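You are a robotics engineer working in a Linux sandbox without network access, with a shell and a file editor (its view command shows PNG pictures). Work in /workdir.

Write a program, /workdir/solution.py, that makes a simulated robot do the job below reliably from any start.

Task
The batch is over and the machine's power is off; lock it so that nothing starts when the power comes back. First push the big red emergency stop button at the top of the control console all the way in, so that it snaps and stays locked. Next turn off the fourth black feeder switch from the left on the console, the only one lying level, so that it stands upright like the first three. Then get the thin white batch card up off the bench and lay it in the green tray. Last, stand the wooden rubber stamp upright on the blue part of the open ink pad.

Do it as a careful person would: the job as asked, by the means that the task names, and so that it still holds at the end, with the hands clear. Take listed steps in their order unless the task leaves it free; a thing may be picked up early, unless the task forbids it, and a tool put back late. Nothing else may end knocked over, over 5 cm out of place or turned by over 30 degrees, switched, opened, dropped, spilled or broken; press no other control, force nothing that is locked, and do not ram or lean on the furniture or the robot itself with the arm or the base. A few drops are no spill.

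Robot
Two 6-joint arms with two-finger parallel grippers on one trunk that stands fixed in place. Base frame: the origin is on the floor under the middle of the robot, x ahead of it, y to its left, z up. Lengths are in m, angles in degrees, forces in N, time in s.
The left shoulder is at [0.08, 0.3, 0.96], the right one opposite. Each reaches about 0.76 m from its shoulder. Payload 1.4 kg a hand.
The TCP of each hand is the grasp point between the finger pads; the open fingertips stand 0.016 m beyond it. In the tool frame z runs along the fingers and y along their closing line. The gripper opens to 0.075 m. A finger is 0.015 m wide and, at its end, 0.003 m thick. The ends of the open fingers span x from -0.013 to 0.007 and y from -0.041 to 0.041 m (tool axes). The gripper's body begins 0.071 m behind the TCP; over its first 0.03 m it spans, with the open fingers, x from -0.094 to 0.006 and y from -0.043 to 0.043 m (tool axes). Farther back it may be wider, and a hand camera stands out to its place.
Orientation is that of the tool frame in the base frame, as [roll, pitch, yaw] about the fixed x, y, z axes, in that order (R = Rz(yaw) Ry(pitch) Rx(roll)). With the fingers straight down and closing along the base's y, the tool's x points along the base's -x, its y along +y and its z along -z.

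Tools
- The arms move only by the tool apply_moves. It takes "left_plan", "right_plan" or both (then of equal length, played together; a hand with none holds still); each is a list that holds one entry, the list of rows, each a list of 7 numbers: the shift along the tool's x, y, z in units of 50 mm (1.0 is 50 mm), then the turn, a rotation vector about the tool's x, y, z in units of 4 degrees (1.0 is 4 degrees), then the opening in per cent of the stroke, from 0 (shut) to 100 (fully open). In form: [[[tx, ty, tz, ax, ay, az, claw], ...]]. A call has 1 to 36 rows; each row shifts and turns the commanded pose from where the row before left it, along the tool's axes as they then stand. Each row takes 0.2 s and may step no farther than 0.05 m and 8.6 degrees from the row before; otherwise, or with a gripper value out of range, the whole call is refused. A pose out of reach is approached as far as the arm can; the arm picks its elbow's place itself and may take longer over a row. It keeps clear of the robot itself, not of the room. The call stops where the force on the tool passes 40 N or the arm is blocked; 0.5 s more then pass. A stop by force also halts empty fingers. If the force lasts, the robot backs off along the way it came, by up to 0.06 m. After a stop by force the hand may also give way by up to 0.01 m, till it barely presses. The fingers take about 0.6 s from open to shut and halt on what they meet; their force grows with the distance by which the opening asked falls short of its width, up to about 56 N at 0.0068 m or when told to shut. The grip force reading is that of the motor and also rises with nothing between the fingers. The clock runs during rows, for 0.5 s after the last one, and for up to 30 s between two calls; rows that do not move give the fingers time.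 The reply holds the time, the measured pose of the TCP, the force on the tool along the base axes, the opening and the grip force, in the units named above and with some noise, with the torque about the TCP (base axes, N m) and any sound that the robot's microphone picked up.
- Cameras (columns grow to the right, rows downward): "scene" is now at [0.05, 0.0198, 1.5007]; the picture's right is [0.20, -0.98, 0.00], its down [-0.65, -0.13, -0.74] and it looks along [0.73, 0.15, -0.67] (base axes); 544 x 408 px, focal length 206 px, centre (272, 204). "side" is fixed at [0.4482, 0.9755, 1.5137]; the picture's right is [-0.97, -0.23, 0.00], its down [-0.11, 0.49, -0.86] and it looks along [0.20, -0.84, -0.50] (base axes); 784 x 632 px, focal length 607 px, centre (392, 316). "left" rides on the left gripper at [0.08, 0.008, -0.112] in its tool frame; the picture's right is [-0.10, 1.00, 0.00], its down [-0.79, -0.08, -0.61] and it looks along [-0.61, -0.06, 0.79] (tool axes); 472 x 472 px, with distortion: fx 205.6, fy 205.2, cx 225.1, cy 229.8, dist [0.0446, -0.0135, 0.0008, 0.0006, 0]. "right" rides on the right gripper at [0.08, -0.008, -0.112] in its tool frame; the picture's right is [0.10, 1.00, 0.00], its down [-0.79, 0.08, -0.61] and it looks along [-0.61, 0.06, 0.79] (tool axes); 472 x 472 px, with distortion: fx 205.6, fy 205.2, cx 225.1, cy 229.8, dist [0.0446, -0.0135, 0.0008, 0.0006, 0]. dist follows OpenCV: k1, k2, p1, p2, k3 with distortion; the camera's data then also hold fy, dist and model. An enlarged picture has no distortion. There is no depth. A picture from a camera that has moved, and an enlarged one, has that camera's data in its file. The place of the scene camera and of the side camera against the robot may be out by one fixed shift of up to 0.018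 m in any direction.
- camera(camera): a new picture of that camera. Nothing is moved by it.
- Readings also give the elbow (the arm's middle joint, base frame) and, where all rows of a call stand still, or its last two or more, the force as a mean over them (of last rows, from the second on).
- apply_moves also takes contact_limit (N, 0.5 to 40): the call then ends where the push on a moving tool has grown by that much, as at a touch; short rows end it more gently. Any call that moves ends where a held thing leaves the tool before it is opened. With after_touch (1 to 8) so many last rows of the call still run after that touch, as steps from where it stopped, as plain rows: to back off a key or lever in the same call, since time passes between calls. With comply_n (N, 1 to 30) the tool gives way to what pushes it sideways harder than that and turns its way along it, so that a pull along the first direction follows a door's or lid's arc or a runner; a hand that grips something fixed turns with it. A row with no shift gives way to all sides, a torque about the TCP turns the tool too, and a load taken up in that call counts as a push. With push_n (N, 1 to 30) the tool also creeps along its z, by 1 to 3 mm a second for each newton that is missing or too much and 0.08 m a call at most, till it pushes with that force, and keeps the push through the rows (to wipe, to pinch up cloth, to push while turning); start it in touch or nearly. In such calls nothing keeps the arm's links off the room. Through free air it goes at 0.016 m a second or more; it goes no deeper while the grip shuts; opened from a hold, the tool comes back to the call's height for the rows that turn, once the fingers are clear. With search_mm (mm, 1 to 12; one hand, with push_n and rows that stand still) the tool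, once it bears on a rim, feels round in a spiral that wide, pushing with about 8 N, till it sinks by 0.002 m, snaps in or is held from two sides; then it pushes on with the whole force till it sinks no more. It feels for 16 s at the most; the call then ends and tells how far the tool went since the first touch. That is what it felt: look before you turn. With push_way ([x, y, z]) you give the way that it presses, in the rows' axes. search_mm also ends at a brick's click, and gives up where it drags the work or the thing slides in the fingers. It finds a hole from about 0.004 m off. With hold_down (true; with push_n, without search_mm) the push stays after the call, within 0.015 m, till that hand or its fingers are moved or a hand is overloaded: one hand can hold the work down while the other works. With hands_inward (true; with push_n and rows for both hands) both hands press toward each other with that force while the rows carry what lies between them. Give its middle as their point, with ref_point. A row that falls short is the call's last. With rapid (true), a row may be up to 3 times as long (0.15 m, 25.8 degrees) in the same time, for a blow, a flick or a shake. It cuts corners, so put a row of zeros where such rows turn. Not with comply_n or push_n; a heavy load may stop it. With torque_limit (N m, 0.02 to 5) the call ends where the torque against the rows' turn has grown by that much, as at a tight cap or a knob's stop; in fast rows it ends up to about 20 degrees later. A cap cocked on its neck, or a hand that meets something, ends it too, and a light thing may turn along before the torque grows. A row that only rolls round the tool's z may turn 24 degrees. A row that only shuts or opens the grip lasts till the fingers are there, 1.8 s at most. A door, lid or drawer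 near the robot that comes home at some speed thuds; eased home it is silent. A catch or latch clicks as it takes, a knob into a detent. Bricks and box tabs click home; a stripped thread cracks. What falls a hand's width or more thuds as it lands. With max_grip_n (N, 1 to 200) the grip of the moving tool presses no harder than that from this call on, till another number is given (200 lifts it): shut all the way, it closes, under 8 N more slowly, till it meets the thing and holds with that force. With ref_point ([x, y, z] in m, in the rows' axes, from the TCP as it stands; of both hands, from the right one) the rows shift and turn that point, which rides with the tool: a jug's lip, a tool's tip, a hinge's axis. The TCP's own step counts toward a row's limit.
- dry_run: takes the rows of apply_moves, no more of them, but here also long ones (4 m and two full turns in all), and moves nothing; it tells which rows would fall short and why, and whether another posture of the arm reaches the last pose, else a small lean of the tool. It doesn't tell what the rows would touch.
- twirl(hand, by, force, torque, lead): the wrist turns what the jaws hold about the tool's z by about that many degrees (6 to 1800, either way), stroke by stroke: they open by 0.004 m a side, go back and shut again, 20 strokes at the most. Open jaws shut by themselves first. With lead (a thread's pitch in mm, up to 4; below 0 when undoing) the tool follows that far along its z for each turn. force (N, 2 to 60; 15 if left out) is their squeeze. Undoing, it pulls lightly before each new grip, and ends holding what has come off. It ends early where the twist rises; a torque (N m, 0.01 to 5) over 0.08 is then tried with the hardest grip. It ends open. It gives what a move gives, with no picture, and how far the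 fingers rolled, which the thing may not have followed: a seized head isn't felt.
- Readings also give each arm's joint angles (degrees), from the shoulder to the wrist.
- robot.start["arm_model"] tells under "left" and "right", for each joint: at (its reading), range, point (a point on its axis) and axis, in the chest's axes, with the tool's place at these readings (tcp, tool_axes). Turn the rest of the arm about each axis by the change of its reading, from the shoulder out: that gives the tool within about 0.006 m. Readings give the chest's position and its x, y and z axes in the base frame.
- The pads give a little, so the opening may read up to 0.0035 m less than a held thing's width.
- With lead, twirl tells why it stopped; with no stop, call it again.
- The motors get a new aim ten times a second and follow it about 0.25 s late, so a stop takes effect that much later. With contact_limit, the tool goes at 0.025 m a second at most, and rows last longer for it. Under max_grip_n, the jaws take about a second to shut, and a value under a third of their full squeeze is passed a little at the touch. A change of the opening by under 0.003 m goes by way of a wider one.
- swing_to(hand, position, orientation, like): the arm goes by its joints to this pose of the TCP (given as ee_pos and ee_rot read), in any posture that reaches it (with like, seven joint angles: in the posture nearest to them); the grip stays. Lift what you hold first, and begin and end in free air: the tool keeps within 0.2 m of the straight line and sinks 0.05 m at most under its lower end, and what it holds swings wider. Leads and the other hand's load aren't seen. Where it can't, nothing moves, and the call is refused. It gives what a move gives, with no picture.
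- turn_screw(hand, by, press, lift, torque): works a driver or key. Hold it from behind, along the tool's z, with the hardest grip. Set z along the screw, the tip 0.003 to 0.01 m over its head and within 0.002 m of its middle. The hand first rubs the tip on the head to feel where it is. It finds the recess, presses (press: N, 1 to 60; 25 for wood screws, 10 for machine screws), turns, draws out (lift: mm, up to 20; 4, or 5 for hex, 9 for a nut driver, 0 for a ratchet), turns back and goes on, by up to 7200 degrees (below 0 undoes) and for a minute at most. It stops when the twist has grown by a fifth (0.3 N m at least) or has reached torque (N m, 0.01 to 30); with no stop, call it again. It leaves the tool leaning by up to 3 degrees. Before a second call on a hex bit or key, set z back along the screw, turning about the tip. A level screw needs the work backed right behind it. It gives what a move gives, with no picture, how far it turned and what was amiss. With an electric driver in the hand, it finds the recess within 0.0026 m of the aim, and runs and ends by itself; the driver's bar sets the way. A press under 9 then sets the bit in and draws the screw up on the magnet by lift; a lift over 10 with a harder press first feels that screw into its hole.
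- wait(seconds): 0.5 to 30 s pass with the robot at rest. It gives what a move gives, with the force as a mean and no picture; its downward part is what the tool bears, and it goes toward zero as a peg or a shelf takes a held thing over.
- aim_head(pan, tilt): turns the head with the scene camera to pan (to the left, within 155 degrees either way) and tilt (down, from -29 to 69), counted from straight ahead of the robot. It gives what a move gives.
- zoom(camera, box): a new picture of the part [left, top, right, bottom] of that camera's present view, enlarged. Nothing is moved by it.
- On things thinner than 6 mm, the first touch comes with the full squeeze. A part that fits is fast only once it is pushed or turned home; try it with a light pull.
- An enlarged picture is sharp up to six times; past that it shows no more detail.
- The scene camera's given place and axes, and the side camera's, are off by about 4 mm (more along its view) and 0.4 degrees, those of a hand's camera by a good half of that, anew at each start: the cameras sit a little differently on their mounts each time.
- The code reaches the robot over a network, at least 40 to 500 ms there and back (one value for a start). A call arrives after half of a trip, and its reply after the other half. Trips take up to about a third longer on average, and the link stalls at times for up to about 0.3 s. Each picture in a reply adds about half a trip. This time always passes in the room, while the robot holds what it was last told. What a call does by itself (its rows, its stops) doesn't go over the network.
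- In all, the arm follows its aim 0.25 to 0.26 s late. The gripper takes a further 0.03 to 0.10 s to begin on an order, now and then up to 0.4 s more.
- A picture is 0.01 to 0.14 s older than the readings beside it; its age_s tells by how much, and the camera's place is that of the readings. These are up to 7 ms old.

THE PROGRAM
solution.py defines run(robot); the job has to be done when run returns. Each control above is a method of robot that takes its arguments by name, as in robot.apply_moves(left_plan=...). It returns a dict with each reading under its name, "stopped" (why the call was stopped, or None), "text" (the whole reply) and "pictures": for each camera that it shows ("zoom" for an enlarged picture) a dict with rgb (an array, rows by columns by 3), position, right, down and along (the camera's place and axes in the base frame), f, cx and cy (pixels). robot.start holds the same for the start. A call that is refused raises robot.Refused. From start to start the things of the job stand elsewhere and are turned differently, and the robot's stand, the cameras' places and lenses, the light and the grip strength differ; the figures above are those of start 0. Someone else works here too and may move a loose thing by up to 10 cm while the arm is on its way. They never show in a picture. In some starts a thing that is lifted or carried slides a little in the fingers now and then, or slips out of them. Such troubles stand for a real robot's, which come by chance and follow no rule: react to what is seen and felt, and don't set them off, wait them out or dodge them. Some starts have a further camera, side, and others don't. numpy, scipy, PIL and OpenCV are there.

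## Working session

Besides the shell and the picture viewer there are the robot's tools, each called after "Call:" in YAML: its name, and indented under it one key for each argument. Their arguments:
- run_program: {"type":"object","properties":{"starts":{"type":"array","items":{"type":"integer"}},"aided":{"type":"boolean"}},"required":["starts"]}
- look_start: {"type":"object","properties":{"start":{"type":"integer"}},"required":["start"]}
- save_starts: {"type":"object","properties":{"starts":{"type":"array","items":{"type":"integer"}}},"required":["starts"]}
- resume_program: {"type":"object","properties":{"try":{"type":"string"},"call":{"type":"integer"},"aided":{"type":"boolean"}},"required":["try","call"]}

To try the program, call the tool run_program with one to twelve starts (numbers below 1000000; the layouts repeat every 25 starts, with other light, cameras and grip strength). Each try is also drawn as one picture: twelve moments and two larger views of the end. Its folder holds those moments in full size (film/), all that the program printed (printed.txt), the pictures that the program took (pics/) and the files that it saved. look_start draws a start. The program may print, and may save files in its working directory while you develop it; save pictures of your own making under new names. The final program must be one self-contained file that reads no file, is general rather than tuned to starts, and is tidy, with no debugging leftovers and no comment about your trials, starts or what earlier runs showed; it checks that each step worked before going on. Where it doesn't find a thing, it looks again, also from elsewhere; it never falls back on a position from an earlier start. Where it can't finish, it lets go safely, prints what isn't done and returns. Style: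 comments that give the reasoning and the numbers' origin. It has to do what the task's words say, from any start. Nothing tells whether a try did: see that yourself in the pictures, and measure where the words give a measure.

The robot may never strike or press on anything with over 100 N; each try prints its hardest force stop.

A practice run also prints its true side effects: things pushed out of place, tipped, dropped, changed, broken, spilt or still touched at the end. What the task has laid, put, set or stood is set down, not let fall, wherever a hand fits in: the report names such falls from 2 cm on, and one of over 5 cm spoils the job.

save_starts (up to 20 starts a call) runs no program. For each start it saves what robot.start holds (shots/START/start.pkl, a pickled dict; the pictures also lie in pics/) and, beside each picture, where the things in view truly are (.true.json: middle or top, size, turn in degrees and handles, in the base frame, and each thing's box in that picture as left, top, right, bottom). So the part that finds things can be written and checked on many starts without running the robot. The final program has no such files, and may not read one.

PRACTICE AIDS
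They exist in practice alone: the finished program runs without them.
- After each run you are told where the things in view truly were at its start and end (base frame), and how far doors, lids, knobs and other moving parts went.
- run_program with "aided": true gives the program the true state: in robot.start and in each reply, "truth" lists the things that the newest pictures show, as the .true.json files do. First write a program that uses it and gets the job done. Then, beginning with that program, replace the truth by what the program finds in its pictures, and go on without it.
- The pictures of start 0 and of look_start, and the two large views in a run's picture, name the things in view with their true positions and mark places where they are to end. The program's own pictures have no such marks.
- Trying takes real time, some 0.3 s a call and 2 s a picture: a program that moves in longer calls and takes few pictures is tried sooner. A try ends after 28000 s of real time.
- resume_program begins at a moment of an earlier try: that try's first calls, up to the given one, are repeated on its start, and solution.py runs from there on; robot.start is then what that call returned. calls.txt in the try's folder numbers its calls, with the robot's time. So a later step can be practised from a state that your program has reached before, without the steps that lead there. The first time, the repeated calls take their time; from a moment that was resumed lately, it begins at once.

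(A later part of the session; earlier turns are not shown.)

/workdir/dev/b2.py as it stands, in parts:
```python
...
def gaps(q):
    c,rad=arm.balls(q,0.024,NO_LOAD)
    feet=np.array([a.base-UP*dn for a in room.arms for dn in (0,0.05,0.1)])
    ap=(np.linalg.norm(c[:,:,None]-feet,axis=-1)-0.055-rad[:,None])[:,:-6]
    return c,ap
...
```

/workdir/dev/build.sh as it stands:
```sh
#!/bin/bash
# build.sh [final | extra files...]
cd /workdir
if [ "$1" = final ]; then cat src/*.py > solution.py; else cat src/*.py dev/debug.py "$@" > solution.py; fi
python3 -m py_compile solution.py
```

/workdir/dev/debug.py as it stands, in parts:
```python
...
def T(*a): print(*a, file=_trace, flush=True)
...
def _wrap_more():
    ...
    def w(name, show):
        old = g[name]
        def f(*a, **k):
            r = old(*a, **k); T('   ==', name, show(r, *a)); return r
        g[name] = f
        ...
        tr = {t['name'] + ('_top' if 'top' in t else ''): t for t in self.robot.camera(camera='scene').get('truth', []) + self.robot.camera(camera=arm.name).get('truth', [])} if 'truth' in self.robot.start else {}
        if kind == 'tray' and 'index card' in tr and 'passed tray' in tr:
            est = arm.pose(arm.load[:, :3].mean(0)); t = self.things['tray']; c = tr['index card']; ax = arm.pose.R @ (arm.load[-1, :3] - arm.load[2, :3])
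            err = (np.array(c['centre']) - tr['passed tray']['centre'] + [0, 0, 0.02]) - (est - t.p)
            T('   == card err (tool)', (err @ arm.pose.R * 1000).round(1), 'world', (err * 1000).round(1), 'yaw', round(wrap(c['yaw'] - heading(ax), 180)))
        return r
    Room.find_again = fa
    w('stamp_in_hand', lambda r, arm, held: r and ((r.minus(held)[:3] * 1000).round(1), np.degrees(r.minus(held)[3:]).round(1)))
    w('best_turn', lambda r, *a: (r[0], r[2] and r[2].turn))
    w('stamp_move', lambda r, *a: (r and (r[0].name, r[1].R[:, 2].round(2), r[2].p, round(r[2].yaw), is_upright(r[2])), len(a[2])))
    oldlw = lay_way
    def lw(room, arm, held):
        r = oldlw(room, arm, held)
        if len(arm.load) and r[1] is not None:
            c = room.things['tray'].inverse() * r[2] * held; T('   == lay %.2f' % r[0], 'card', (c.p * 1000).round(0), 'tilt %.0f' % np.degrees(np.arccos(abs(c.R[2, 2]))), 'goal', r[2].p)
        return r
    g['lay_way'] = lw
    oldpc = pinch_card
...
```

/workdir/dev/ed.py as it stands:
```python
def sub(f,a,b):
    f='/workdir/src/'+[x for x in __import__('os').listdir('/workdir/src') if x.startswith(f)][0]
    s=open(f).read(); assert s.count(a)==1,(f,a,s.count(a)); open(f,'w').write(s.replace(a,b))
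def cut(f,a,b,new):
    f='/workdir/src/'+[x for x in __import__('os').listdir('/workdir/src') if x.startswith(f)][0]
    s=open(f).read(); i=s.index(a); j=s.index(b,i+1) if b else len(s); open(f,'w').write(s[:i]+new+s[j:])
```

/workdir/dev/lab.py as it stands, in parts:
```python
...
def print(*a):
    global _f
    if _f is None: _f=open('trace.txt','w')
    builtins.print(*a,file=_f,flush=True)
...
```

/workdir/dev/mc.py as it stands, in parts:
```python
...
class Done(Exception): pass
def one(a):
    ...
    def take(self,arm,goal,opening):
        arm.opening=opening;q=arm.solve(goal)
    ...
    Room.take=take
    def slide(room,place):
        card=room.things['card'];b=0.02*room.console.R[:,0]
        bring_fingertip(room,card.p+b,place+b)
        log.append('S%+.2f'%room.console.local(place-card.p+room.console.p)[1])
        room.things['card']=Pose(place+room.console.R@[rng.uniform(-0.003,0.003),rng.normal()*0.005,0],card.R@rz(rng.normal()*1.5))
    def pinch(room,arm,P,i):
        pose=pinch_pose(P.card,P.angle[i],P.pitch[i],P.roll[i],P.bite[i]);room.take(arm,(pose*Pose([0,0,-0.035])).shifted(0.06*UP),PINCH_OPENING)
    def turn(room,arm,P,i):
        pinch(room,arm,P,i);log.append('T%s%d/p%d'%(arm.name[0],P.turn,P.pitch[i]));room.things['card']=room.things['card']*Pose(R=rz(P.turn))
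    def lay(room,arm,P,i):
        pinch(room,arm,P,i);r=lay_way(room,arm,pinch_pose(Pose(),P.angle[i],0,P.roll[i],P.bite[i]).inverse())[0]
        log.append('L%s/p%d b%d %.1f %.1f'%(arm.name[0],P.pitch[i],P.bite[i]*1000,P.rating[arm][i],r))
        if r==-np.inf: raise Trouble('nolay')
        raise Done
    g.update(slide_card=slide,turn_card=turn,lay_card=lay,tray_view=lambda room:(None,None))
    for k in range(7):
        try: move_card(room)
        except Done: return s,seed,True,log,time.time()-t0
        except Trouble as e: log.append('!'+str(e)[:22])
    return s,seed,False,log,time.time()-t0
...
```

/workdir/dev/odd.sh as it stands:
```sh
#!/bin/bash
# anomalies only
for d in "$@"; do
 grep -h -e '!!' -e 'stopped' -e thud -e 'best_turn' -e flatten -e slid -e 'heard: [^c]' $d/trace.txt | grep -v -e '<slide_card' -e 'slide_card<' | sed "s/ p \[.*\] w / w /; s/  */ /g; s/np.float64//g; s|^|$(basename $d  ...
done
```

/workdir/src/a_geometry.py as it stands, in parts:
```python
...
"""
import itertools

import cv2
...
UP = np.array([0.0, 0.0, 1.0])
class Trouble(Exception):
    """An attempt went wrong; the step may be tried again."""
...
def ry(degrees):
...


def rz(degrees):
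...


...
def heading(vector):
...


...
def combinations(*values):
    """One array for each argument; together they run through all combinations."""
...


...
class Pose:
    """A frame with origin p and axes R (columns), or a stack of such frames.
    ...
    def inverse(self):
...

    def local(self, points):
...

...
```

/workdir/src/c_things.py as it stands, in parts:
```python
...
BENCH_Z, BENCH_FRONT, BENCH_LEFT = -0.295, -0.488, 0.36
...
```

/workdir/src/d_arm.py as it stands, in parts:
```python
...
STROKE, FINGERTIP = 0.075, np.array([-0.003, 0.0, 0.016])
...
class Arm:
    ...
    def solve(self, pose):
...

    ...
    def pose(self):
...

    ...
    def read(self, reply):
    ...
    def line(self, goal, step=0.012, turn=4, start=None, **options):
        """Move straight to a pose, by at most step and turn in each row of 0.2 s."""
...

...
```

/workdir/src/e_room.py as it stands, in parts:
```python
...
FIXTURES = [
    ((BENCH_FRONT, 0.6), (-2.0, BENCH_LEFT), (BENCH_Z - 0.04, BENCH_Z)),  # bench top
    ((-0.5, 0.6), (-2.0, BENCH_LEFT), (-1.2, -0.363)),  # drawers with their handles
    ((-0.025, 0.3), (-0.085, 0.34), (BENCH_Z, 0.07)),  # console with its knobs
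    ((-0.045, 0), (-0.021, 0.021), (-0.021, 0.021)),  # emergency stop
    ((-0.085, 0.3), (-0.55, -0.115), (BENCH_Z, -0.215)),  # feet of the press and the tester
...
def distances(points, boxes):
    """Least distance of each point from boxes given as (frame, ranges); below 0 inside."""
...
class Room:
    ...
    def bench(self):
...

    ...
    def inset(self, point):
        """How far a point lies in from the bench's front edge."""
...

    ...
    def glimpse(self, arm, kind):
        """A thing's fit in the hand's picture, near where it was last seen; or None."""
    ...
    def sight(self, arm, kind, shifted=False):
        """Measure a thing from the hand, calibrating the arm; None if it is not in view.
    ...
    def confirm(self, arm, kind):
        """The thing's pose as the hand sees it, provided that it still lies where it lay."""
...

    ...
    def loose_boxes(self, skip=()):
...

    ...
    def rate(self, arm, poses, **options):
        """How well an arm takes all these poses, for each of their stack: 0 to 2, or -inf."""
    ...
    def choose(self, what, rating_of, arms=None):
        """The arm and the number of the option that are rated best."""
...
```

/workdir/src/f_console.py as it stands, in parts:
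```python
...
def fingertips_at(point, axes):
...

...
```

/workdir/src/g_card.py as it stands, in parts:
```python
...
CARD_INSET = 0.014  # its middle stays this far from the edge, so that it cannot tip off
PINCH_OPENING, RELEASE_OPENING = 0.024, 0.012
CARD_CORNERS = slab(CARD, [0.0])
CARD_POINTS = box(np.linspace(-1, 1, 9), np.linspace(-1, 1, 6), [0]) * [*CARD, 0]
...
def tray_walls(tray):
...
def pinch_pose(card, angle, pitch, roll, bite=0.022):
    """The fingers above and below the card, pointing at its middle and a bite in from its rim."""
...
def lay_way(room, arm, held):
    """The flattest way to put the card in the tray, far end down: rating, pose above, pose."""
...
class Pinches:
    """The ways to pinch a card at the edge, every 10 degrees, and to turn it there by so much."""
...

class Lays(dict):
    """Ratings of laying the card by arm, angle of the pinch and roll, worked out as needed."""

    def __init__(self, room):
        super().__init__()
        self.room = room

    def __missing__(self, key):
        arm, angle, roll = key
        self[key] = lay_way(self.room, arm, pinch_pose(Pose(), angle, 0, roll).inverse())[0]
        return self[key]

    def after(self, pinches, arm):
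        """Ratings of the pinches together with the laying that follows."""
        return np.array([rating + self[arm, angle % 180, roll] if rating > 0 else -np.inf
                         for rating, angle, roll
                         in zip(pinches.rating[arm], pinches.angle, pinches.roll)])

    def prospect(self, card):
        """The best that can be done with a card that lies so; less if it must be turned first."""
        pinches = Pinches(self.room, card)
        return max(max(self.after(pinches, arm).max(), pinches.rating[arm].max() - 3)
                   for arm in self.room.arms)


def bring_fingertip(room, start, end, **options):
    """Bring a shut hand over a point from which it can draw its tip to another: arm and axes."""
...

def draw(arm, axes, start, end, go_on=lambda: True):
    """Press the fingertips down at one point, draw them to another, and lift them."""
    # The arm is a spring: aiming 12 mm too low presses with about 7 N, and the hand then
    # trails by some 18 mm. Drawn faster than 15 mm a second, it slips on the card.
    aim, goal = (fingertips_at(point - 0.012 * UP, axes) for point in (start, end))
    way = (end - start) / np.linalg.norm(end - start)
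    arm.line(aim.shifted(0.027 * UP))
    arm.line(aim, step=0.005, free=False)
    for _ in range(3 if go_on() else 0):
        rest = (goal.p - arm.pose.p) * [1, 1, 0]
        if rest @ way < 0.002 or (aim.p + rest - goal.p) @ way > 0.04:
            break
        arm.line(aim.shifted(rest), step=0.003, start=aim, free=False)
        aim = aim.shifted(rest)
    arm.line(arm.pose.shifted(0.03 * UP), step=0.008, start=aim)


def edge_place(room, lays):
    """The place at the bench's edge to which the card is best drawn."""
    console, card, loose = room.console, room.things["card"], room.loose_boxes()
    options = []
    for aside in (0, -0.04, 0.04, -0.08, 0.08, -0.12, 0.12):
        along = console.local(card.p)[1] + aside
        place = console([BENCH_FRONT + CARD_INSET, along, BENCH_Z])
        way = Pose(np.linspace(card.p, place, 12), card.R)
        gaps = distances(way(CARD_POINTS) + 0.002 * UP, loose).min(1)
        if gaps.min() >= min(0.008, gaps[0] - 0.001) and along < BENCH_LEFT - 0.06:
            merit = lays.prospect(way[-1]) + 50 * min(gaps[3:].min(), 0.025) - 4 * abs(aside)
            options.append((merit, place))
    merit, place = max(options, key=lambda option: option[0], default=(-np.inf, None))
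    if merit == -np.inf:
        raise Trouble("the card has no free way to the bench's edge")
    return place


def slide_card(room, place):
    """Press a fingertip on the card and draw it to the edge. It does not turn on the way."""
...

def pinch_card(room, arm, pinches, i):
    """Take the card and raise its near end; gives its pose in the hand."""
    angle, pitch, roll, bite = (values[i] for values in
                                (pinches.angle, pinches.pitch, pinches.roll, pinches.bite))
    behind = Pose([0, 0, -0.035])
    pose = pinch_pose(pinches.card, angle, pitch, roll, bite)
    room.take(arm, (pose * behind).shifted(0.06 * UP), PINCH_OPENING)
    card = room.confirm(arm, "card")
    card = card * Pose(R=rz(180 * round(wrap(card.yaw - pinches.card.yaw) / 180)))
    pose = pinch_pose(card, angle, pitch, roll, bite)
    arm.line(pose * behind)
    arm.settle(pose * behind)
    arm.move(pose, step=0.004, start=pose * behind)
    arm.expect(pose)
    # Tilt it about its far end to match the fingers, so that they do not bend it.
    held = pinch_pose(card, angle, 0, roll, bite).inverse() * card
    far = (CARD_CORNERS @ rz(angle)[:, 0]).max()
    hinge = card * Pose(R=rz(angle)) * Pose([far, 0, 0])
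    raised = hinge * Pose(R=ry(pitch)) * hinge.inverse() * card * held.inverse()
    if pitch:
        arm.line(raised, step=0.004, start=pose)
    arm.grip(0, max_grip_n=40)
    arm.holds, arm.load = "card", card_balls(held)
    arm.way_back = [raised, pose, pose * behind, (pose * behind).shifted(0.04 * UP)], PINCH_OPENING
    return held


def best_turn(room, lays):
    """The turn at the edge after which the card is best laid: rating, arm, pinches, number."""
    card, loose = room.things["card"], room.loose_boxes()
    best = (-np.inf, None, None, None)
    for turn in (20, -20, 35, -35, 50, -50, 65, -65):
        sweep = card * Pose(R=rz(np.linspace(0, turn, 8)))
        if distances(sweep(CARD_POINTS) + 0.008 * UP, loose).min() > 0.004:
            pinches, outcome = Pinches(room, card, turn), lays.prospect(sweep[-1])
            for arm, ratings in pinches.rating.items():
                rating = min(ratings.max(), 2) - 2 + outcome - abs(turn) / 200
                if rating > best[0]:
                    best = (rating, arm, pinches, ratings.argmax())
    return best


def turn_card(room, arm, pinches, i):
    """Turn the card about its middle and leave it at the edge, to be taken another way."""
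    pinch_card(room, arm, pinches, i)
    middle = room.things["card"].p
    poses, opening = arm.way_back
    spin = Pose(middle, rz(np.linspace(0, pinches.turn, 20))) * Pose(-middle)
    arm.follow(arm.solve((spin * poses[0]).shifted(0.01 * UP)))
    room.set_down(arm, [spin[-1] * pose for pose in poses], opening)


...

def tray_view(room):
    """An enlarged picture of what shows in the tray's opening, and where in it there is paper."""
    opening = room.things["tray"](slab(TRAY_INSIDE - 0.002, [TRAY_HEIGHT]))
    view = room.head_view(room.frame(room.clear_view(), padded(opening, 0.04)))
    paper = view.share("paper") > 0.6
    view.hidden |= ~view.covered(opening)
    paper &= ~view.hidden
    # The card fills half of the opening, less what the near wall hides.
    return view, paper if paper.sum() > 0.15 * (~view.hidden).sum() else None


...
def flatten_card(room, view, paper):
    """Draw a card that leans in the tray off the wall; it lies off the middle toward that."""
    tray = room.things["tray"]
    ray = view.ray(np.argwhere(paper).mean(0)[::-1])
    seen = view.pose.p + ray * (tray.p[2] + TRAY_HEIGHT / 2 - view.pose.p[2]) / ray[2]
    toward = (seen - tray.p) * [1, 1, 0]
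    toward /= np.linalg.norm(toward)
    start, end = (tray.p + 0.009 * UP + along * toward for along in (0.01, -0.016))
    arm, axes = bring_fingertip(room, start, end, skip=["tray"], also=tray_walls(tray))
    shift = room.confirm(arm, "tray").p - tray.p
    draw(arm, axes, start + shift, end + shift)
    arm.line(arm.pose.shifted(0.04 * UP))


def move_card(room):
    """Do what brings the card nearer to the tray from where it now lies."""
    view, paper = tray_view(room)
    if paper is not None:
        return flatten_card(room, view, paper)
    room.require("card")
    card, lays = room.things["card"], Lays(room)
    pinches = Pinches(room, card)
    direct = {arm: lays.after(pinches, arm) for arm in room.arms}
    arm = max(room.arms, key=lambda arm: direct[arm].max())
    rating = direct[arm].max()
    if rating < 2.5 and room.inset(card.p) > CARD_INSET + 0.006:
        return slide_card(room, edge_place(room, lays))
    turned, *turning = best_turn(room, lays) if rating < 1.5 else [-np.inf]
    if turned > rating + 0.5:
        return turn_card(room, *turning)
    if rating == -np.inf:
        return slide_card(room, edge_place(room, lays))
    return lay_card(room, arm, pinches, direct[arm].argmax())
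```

```bash
cd /workdir && cp -r src dev/src_ctx5 && cat > dev/e15.py <<'EOF'
from ed import *
sub('a_', 'import itertools\n', 'import functools\nimport itertools\n')
cut('g_', 'class Lays(dict):', 'def draw(arm', '''def fingertip_way(room, start, end, **options):
    """The arm and the axes with which a shut hand draws its tip from one point to another."""
    yaw, pitch, roll = combinations(range(-90, 91, 15), (180, 170, 160, 150, 140), (0, 60, -60))
    axes = room.console.R @ rz(yaw) @ ry(pitch) @ rz(roll)
    points = [start + 0.07 * UP, *(np.linspace(start, end, 7) - 0.005 * UP), end + 0.04 * UP]
    stations = [fingertips_at(point, axes) for point in points]
    merit = -(180 - pitch) / 60 - np.abs(yaw) / 300 - np.abs(roll) / 200
    arm, i = room.choose("the card", lambda arm: merit + room.rate(
        arm, stations, width=0, touching=True, **options))
    return arm, axes[i]


''')
cut('g_', 'def edge_place(room', 'def pinch_card(', '''def slide_card(room, arm, axes, place):
    """Press a fingertip on the card and draw it to a place. It does not turn on the way."""
    inward = room.console.R[:, 0]
    behind = TIP_BEHIND * inward
    for height in (0.07, 0.025):
        move = room.take if height == 0.07 else None
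    room.take(arm, fingertips_at(room.things["card"].p + behind + 0.07 * UP, axes), 0.0)
    card = room.confirm(arm, "card")
    arm.line(fingertips_at(card.p + behind + 0.025 * UP, axes))
    card = room.confirm(arm, "card")

    def unmoved():
        """Had it been shifted under the finger, the same draw could take it off the bench."""
        fit = room.glimpse(arm, "card")
        return fit is None or np.hypot(*(fit.pose.p + behind - arm.pose(FINGERTIP))[:2]) < 0.012

    # A draw ends up to 5 % of its length off its aim, so the first one stops short of the edge.
    goal = place + 0.05 * np.linalg.norm(place - card.p) * inward
    for _ in range(4):
        draw(arm, axes, card.p + behind, goal + behind, unmoved)
        room.things["card"] = Pose([*(arm.pose(FINGERTIP) - behind)[:2], room.bench], card.R)
        card, _ = room.sight(arm, "card", shifted=True)
        if card is None or np.linalg.norm(card.p - goal) > 0.03:
            raise Trouble("the card has not followed the fingertip")
        if not CARD_INSET + 0.003 < room.inset(card.p) < CARD_INSET + 0.03:
            return
        goal = card.p + (CARD_INSET - room.inset(card.p)) * inward


''')
sub('g_', '''    for height in (0.07, 0.025):
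        move = room.take if height == 0.07 else None
''', '')
sub('g_', '''PINCH_OPENING, RELEASE''', '''TIP_BEHIND = 0.02  # pressing this far behind the card's middle, the tip stays on the bench
PINCH_OPENING, RELEASE''')
cut('g_', 'def best_turn(room', 'def turn_card(', '')
sub('g_', '''    arm, axes = bring_fingertip(room, start, end, skip=["tray"], also=tray_walls(tray))
''', '''    arm, axes = fingertip_way(room, start, end, skip=["tray"], also=tray_walls(tray))
    room.take(arm, fingertips_at(start + 0.07 * UP, axes), 0.0)
''')
sub('g_', '''def tray_view(room):''', '''class CardPlans:
    """What can be done with the card. A plan is a rating, a function and its arguments.

    A rating of 2.5 or more leaves room at every stage; each step on the way there costs some.
    """

    NONE = (-np.inf,)

    def __init__(self, room):
        self.room, self.card = room, room.things["card"]
        self.lay_rating = functools.cache(lambda arm, angle, roll: lay_way(
            room, arm, pinch_pose(Pose(), angle, 0, roll).inverse())[0])
        self.once_turned = functools.cache(lambda turn: self.sliding(
            lambda card: self.laying(card * Pose(R=rz(turn))))[0])
        # The cheapest ways over a 2 cm grid of the places where a fingertip can have the card.
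        x, y = combinations(BENCH_FRONT + CARD_INSET + np.arange(0, 0.4, 0.02),
                            np.arange(-0.6, BENCH_LEFT - 0.05, 0.02))
        grid = room.console(np.column_stack([x, y, 0 * x + BENCH_Z]))
        self.places = np.vstack([self.card.p, grid])
        self.gaps = self.gap(Pose(self.places, self.card.R))
        leeway = np.max([arm.leeway(arm.solve(fingertips_at(
            self.places, rz(heading(self.places - arm.base)) @ ry(pitch))))
            for arm in room.arms for pitch in (170, 140)], 0)
        free = (self.gaps > min(0.004, self.gaps[0] - 0.001)) & (leeway > 3)
        lengths = np.linalg.norm(self.places[:, None] - self.places, axis=-1)
        rates = np.where(free, 2 + 1000 * np.maximum(0.02 - self.gaps, 0), np.inf)
        costs = np.where(lengths < 0.05, (lengths + 1e-6) * rates, np.inf)
        self.costs, self.previous = dijkstra(costs, indices=0, return_predecessors=True)
        self.at_edge = 1 + np.flatnonzero((x == x[0]) & np.isfinite(self.costs[1:]))

    @staticmethod
    def best(plans):
        return max(plans, key=lambda plan: plan[0], default=CardPlans.NONE)

    def gap(self, cards):
        """How far the card would lie from the other things and the machines."""
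        standing = [(self.room.console, ranges) for ranges in FIXTURES[2:]]
        return distances(cards(CARD_POINTS) + 0.005 * UP,
                         standing + self.room.loose_boxes()).min(-1)

    def laying(self, card):
        pinches = Pinches(self.room, card)
        return self.best(
            (rating + self.lay_rating(arm, pinches.angle[i] % 180, pinches.roll[i]),
             lay_card, arm, pinches, i)
            for arm, ratings in pinches.rating.items()
            for i, rating in enumerate(ratings) if rating > 0)

    def turning(self, card):
        plans = []
        for turn in (20, -20, 35, -35, 50, -50, 65, -65):
            sweep = card * Pose(R=rz(np.linspace(0, turn, 8)))
            pinches = Pinches(self.room, card, turn)
            for arm, ratings in pinches.rating.items():
                if ratings.max() > 0 and self.gap(sweep).min() > 0.004:
                    outcome = max(self.laying(sweep[-1])[0], self.once_turned(turn) - 0.5)
                    rating = outcome + min(ratings.max(), 2) - 2.5 - abs(turn) / 200
                    plans.append((rating, turn_card, arm, pinches, ratings.argmax()))
        return self.best(plans)

    def sliding(self, then):
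        return self.best((then(Pose(self.places[i], self.card.R))[0] - 0.3 - self.costs[i],
                          self.slide_toward, i) for i in self.at_edge)

    def slide_toward(self, room, i):
        """Draw the card as far along the way to a place as one straight stroke takes it."""
        way, behind = [i], TIP_BEHIND * room.console.R[:, 0]
        while way[-1]:
            way.append(self.previous[way[-1]])
        least = min(0.012, self.gaps[way].min() - 0.003)
        for place in self.places[way[:-1]]:
            stroke = Pose(np.linspace(self.card.p, place, 20), self.card.R)
            if np.linalg.norm(place - self.card.p) < 0.25 and self.gap(stroke).min() > least:
                try:
                    arm, axes = fingertip_way(room, self.card.p + behind, place + behind)
                except Trouble:
                    continue
                return slide_card(room, arm, axes, place)
        raise Trouble("no fingertip can draw the card from where it lies")

    def choice(self):
        plan = self.laying(self.card)
        if plan[0] < 2.5:
            plan = self.best([plan, self.sliding(self.laying)])
        if plan[0] < 0.5:
            plan = self.best([plan, self.turning(self.card), self.sliding(self.turning)])
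        return plan


def tray_view(room):''')
cut('g_', '''    card, lays = room.things["card"], Lays(room)''', None, '''    rating, *action = CardPlans(room).choice()
    if rating == -np.inf:
        raise Trouble("there is no way to get the card to the tray")
    return action[0](room, *action[1:])


''')
EOF
cd dev && python3 e15.py && cd .. && python3 - <<'EOF'
s=open('/workdir/dev/mc.py').read()
a=s.index("    def slide(room,place):");b=s.index("    def pinch(room")
s=s[:a]+'''    def slide(room,arm,axes,place):
        card=room.things['card'];room.take(arm,fingertips_at(card.p+0.02*room.console.R[:,0]+0.07*UP,axes),0)
        d=room.console.local(place-card.p+room.console.p);log.append('S%s%+d,%+d'%(arm.name[0],d[0]*100,d[1]*100))
        place=place+room.console.R@[rng.uniform(-0.003,0.003),rng.normal()*0.005,0]
        if room.inset(place)<CARD_INSET+0.02: place=place+room.console.R[:,0]*(CARD_INSET+rng.uniform(-0.003,0.003)-room.inset(place))
        room.things['card']=Pose(place,card.R@rz(rng.normal()*1.5))
'''+s[b:]
s=s.replace("range(7)","range(9)")
open('/workdir/dev/mc.py','w').write(s)
EOF
OMP_NUM_THREADS=1 timeout 570 python3 dev/mc.py 0:6 > pics/mc2.txt 2>&1; wc -l pics/mc2.txt; grep -e FAIL -e '!' -e Err pics/mc2.txt | cut -c1-170; grep -c ' T' pics/mc2.txt; head -25 pics/mc2.txt | cut -d' ' -f1,4- | paste - -
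```

```text
150 pics/mc2.txt
7
0 Sl-9,+19 Ll/p18 b22 2.6 -0.2 2s	1 Sl-3,-22 Ll/p18 b22 1.9 0.1 2s
2 Sr-10,-1 Lr/p18 b22 2.3 0.2 1s	3 Sl-11,+0 Lr/p12 b22 2.8 0.2 1s
4 Sl-9,-3 Lr/p12 b22 2.1 0.2 2s	5 Sr-17,-2 Lr/p18 b22 2.5 0.2 1s
6 Sr+0,-22 Sr-2,-22 Sr-3,-8 Lr/p0 b21 2.8 0.1 3s	7 Sl-12,-20 Lr/p18 b22 2.6 -0.2 2s
8 Sr-13,-7 Lr/p18 b20 2.4 -0.1 1s	9 Sl-2,+23 Ll/p18 b22 2.7 -0.0 1s
10 Sl-10,+3 Lr/p12 b22 2.8 0.0 1s	11 Sl-5,+4 Lr/p18 b22 2.7 0.2 1s
12 Sl-12,-13 Ll/p18 b22 2.4 0.2 1s	13 Sl-10,-21 Lr/p18 b22 2.5 0.1 1s
14 Sr-1,-23 Sr-2,-21 Sr-2,-3 Lr/p18 b22 2.7 0.2 3s	15 Sr-11,+0 Tr50/p18 Lr/p18 b22 2.7 0.1 21s
16 Sr-10,-2 Lr/p12 b22 2.8 0.4 1s	17 Sr-9,-7 Lr/p18 b22 2.7 0.4 1s
18 Sl-11,+18 Sl-2,+3 Sl-2,+12 Ll/p18 b22 2.6 0.2 2s	19 Sl-11,+6 Ll/p18 b22 2.5 0.1 1s
20 Sl-5,-11 Ll/p18 b22 2.5 -0.1 2s	21 Sl-14,+12 Ll/p18 b22 2.6 0.2 1s
22 Sl-11,-2 Lr/p12 b22 2.9 0.4 1s	23 Sl-8,+23 Sl-4,+8 Ll/p12 b16 2.6 -0.4 3s
24 Sl-3,-2 Lr/p18 b22 2.4 0.4 1s	
```

```bash
cd /workdir && sed -i 's/np.where(free, 2 + 1000 \* np.maximum/np.where(free, 3.5 + 1000 * np.maximum/' src/g_card.py && python3 - <<'EOF'
s=open('/workdir/dev/debug.py').read()
s=s.replace("""    w('best_turn', lambda r, *a: (r[0], r[2] and r[2].turn))
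""","""    oldch = CardPlans.choice
    def ch(self):
        r = oldch(self); T('   == plan %.2f' % r[0], r[1:] and r[1].__name__); return r
    CardPlans.choice = ch
    oldsl = slide_card
    def sl(room, arm, axes, place):
        T('   == slide', arm.name, 'from', room.console.local(room.things['card'].p)[:2], 'to', room.console.local(place)[:2]); oldsl(room, arm, axes, place); T('   == slid to', room.console.local(room.things['card'].p)[:2])
    g['slide_card'] = sl
""")
open('/workdir/dev/debug.py','w').write(s)
EOF
sed -i "s/-e 'best_turn' -e flatten -e slid -e/-e turn_card -e flatten -e 'slid ' -e/; s/| grep -v -e '<slide_card'/| grep -v -e '== slid' -e '<turn_card' -e '<slide_card'/" dev/odd.sh
OMP_NUM_THREADS=1 timeout 570 python3 dev/mc.py 6:20 > pics/mc3.txt 2>&1; wc -l pics/mc3.txt; grep -e FAIL -e '!' -e Err pics/mc3.txt | cut -c1-190; grep -c ' T' pics/mc3.txt; awk '{print NF-8}' pics/mc3.txt | sort -n | uniq -c | tr '\n' ' '; awk '{print $(NF-1)}' pics/mc3.txt | sort -n | head -12 | tr '\n' ' '; dev/build.sh /dev/null
```

```text
350 pics/mc3.txt
15 13 FAIL !no fingertip can draw  !no fingertip can draw  !no fingertip can draw  !no fingertip can draw  !no fingertip can draw  !no fingertip can draw  !no fingertip can draw  !no fingert
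16
    283 1      58 2       8 3       1 32 -1.3 -1.1 -0.8 -0.7 -0.7 -0.5 -0.5 -0.5 -0.5 -0.5 -0.5 -0.4 
```

```bash
cd /workdir && cat > dev/p6.py <<'EOF'
__name__='x'
exec(open('/workdir/dev/mc.py').read())
old=move_card
def mv(room):
    P=CardPlans(room);r=P.choice();c=room.console
    print({k:(c.local(v.p)[:2].round(3),round(v.yaw-c.yaw)) for k,v in room.things.items()},room.things['card'].p,c.yaw,r[0],r[1].__name__)
    way=[r[2]]
    while way[-1]: way.append(P.previous[way[-1]])
    print(c.local(P.places[way])[:,:2].round(2).tolist(),P.gaps[way].round(3))
    for arm in room.arms:
        yaw,pitch,roll=combinations(range(-90,91,15),(180,170,160,150,140,130,120),(0,60,-60));axes=c.R@rz(yaw)@ry(pitch)@rz(roll)
        p=P.card.p+0.02*c.R[:,0];st=[fingertips_at(p+h*UP,axes) for h in (0.07,-0.005)]
        lw=np.min([arm.leeway(arm.solve(x)) for x in st],0);rt=room.rate(arm,st,width=0,touching=True)
        print(arm.name,np.linalg.norm((p-arm.base)[:2]).round(3),[(int(k),int((lw[pitch==k]>3).sum()),int(np.isfinite(rt[pitch==k]).sum())) for k in (180,170,160,150,140,130,120)])
    raise Done
move_card=mv
one((int(sys.argv[1]),int(sys.argv[2])))
EOF
python3 dev/p6.py 15 13 | sed 's/np.float64//g'
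```

```text
{'card': (array([-0.266, -0.072]), 131), 'tray': (array([-0.252, -0.221]), 7), 'stamp': (array([-0.125,  0.028]), -175), 'pad': (array([-0.384,  0.149]), -105)} [0.6753 0.0348 0.88  ] 45.0 0.9642730636243098 slide_toward
[[-0.47, -0.06], [-0.43, -0.06], [-0.39, -0.06], [-0.35, -0.06], [-0.31, -0.06], [-0.27, -0.07]] [0.103 0.077 0.05  0.035 0.03  0.012]
left 0.678 [(180, 0, 0), (170, 0, 0), (160, 0, 0), (150, 0, 0), (140, 0, 0), (130, 6, 6), (120, 13, 0)]
right 0.72 [(180, 0, 0), (170, 0, 0), (160, 0, 0), (150, 0, 0), (140, 0, 0), (130, 0, 0), (120, 5, 0)]
```

```bash
cd /workdir && python3 - <<'EOF'
import sys;sys.path.insert(0,'/workdir/dev')
from ed import *
sub('g_','''combinations(range(-90, 91, 15), (180, 170, 160, 150, 140), (0, 60, -60))''','''combinations(range(-90, 91, 15), range(120, 181, 10), (0, 60, -60))''')
sub('g_','''for pitch in (170, 140)], 0)''','''for pitch in (170, 145, 125)], 0)''')
EOF
OMP_NUM_THREADS=1 python3 dev/mc.py 13:14 15 && dev/build.sh /dev/null
```

```text
15 13 ok Sl-20,+1 Tr50/p18 Lr/p18 b22 2.7 -0.0 24s
```

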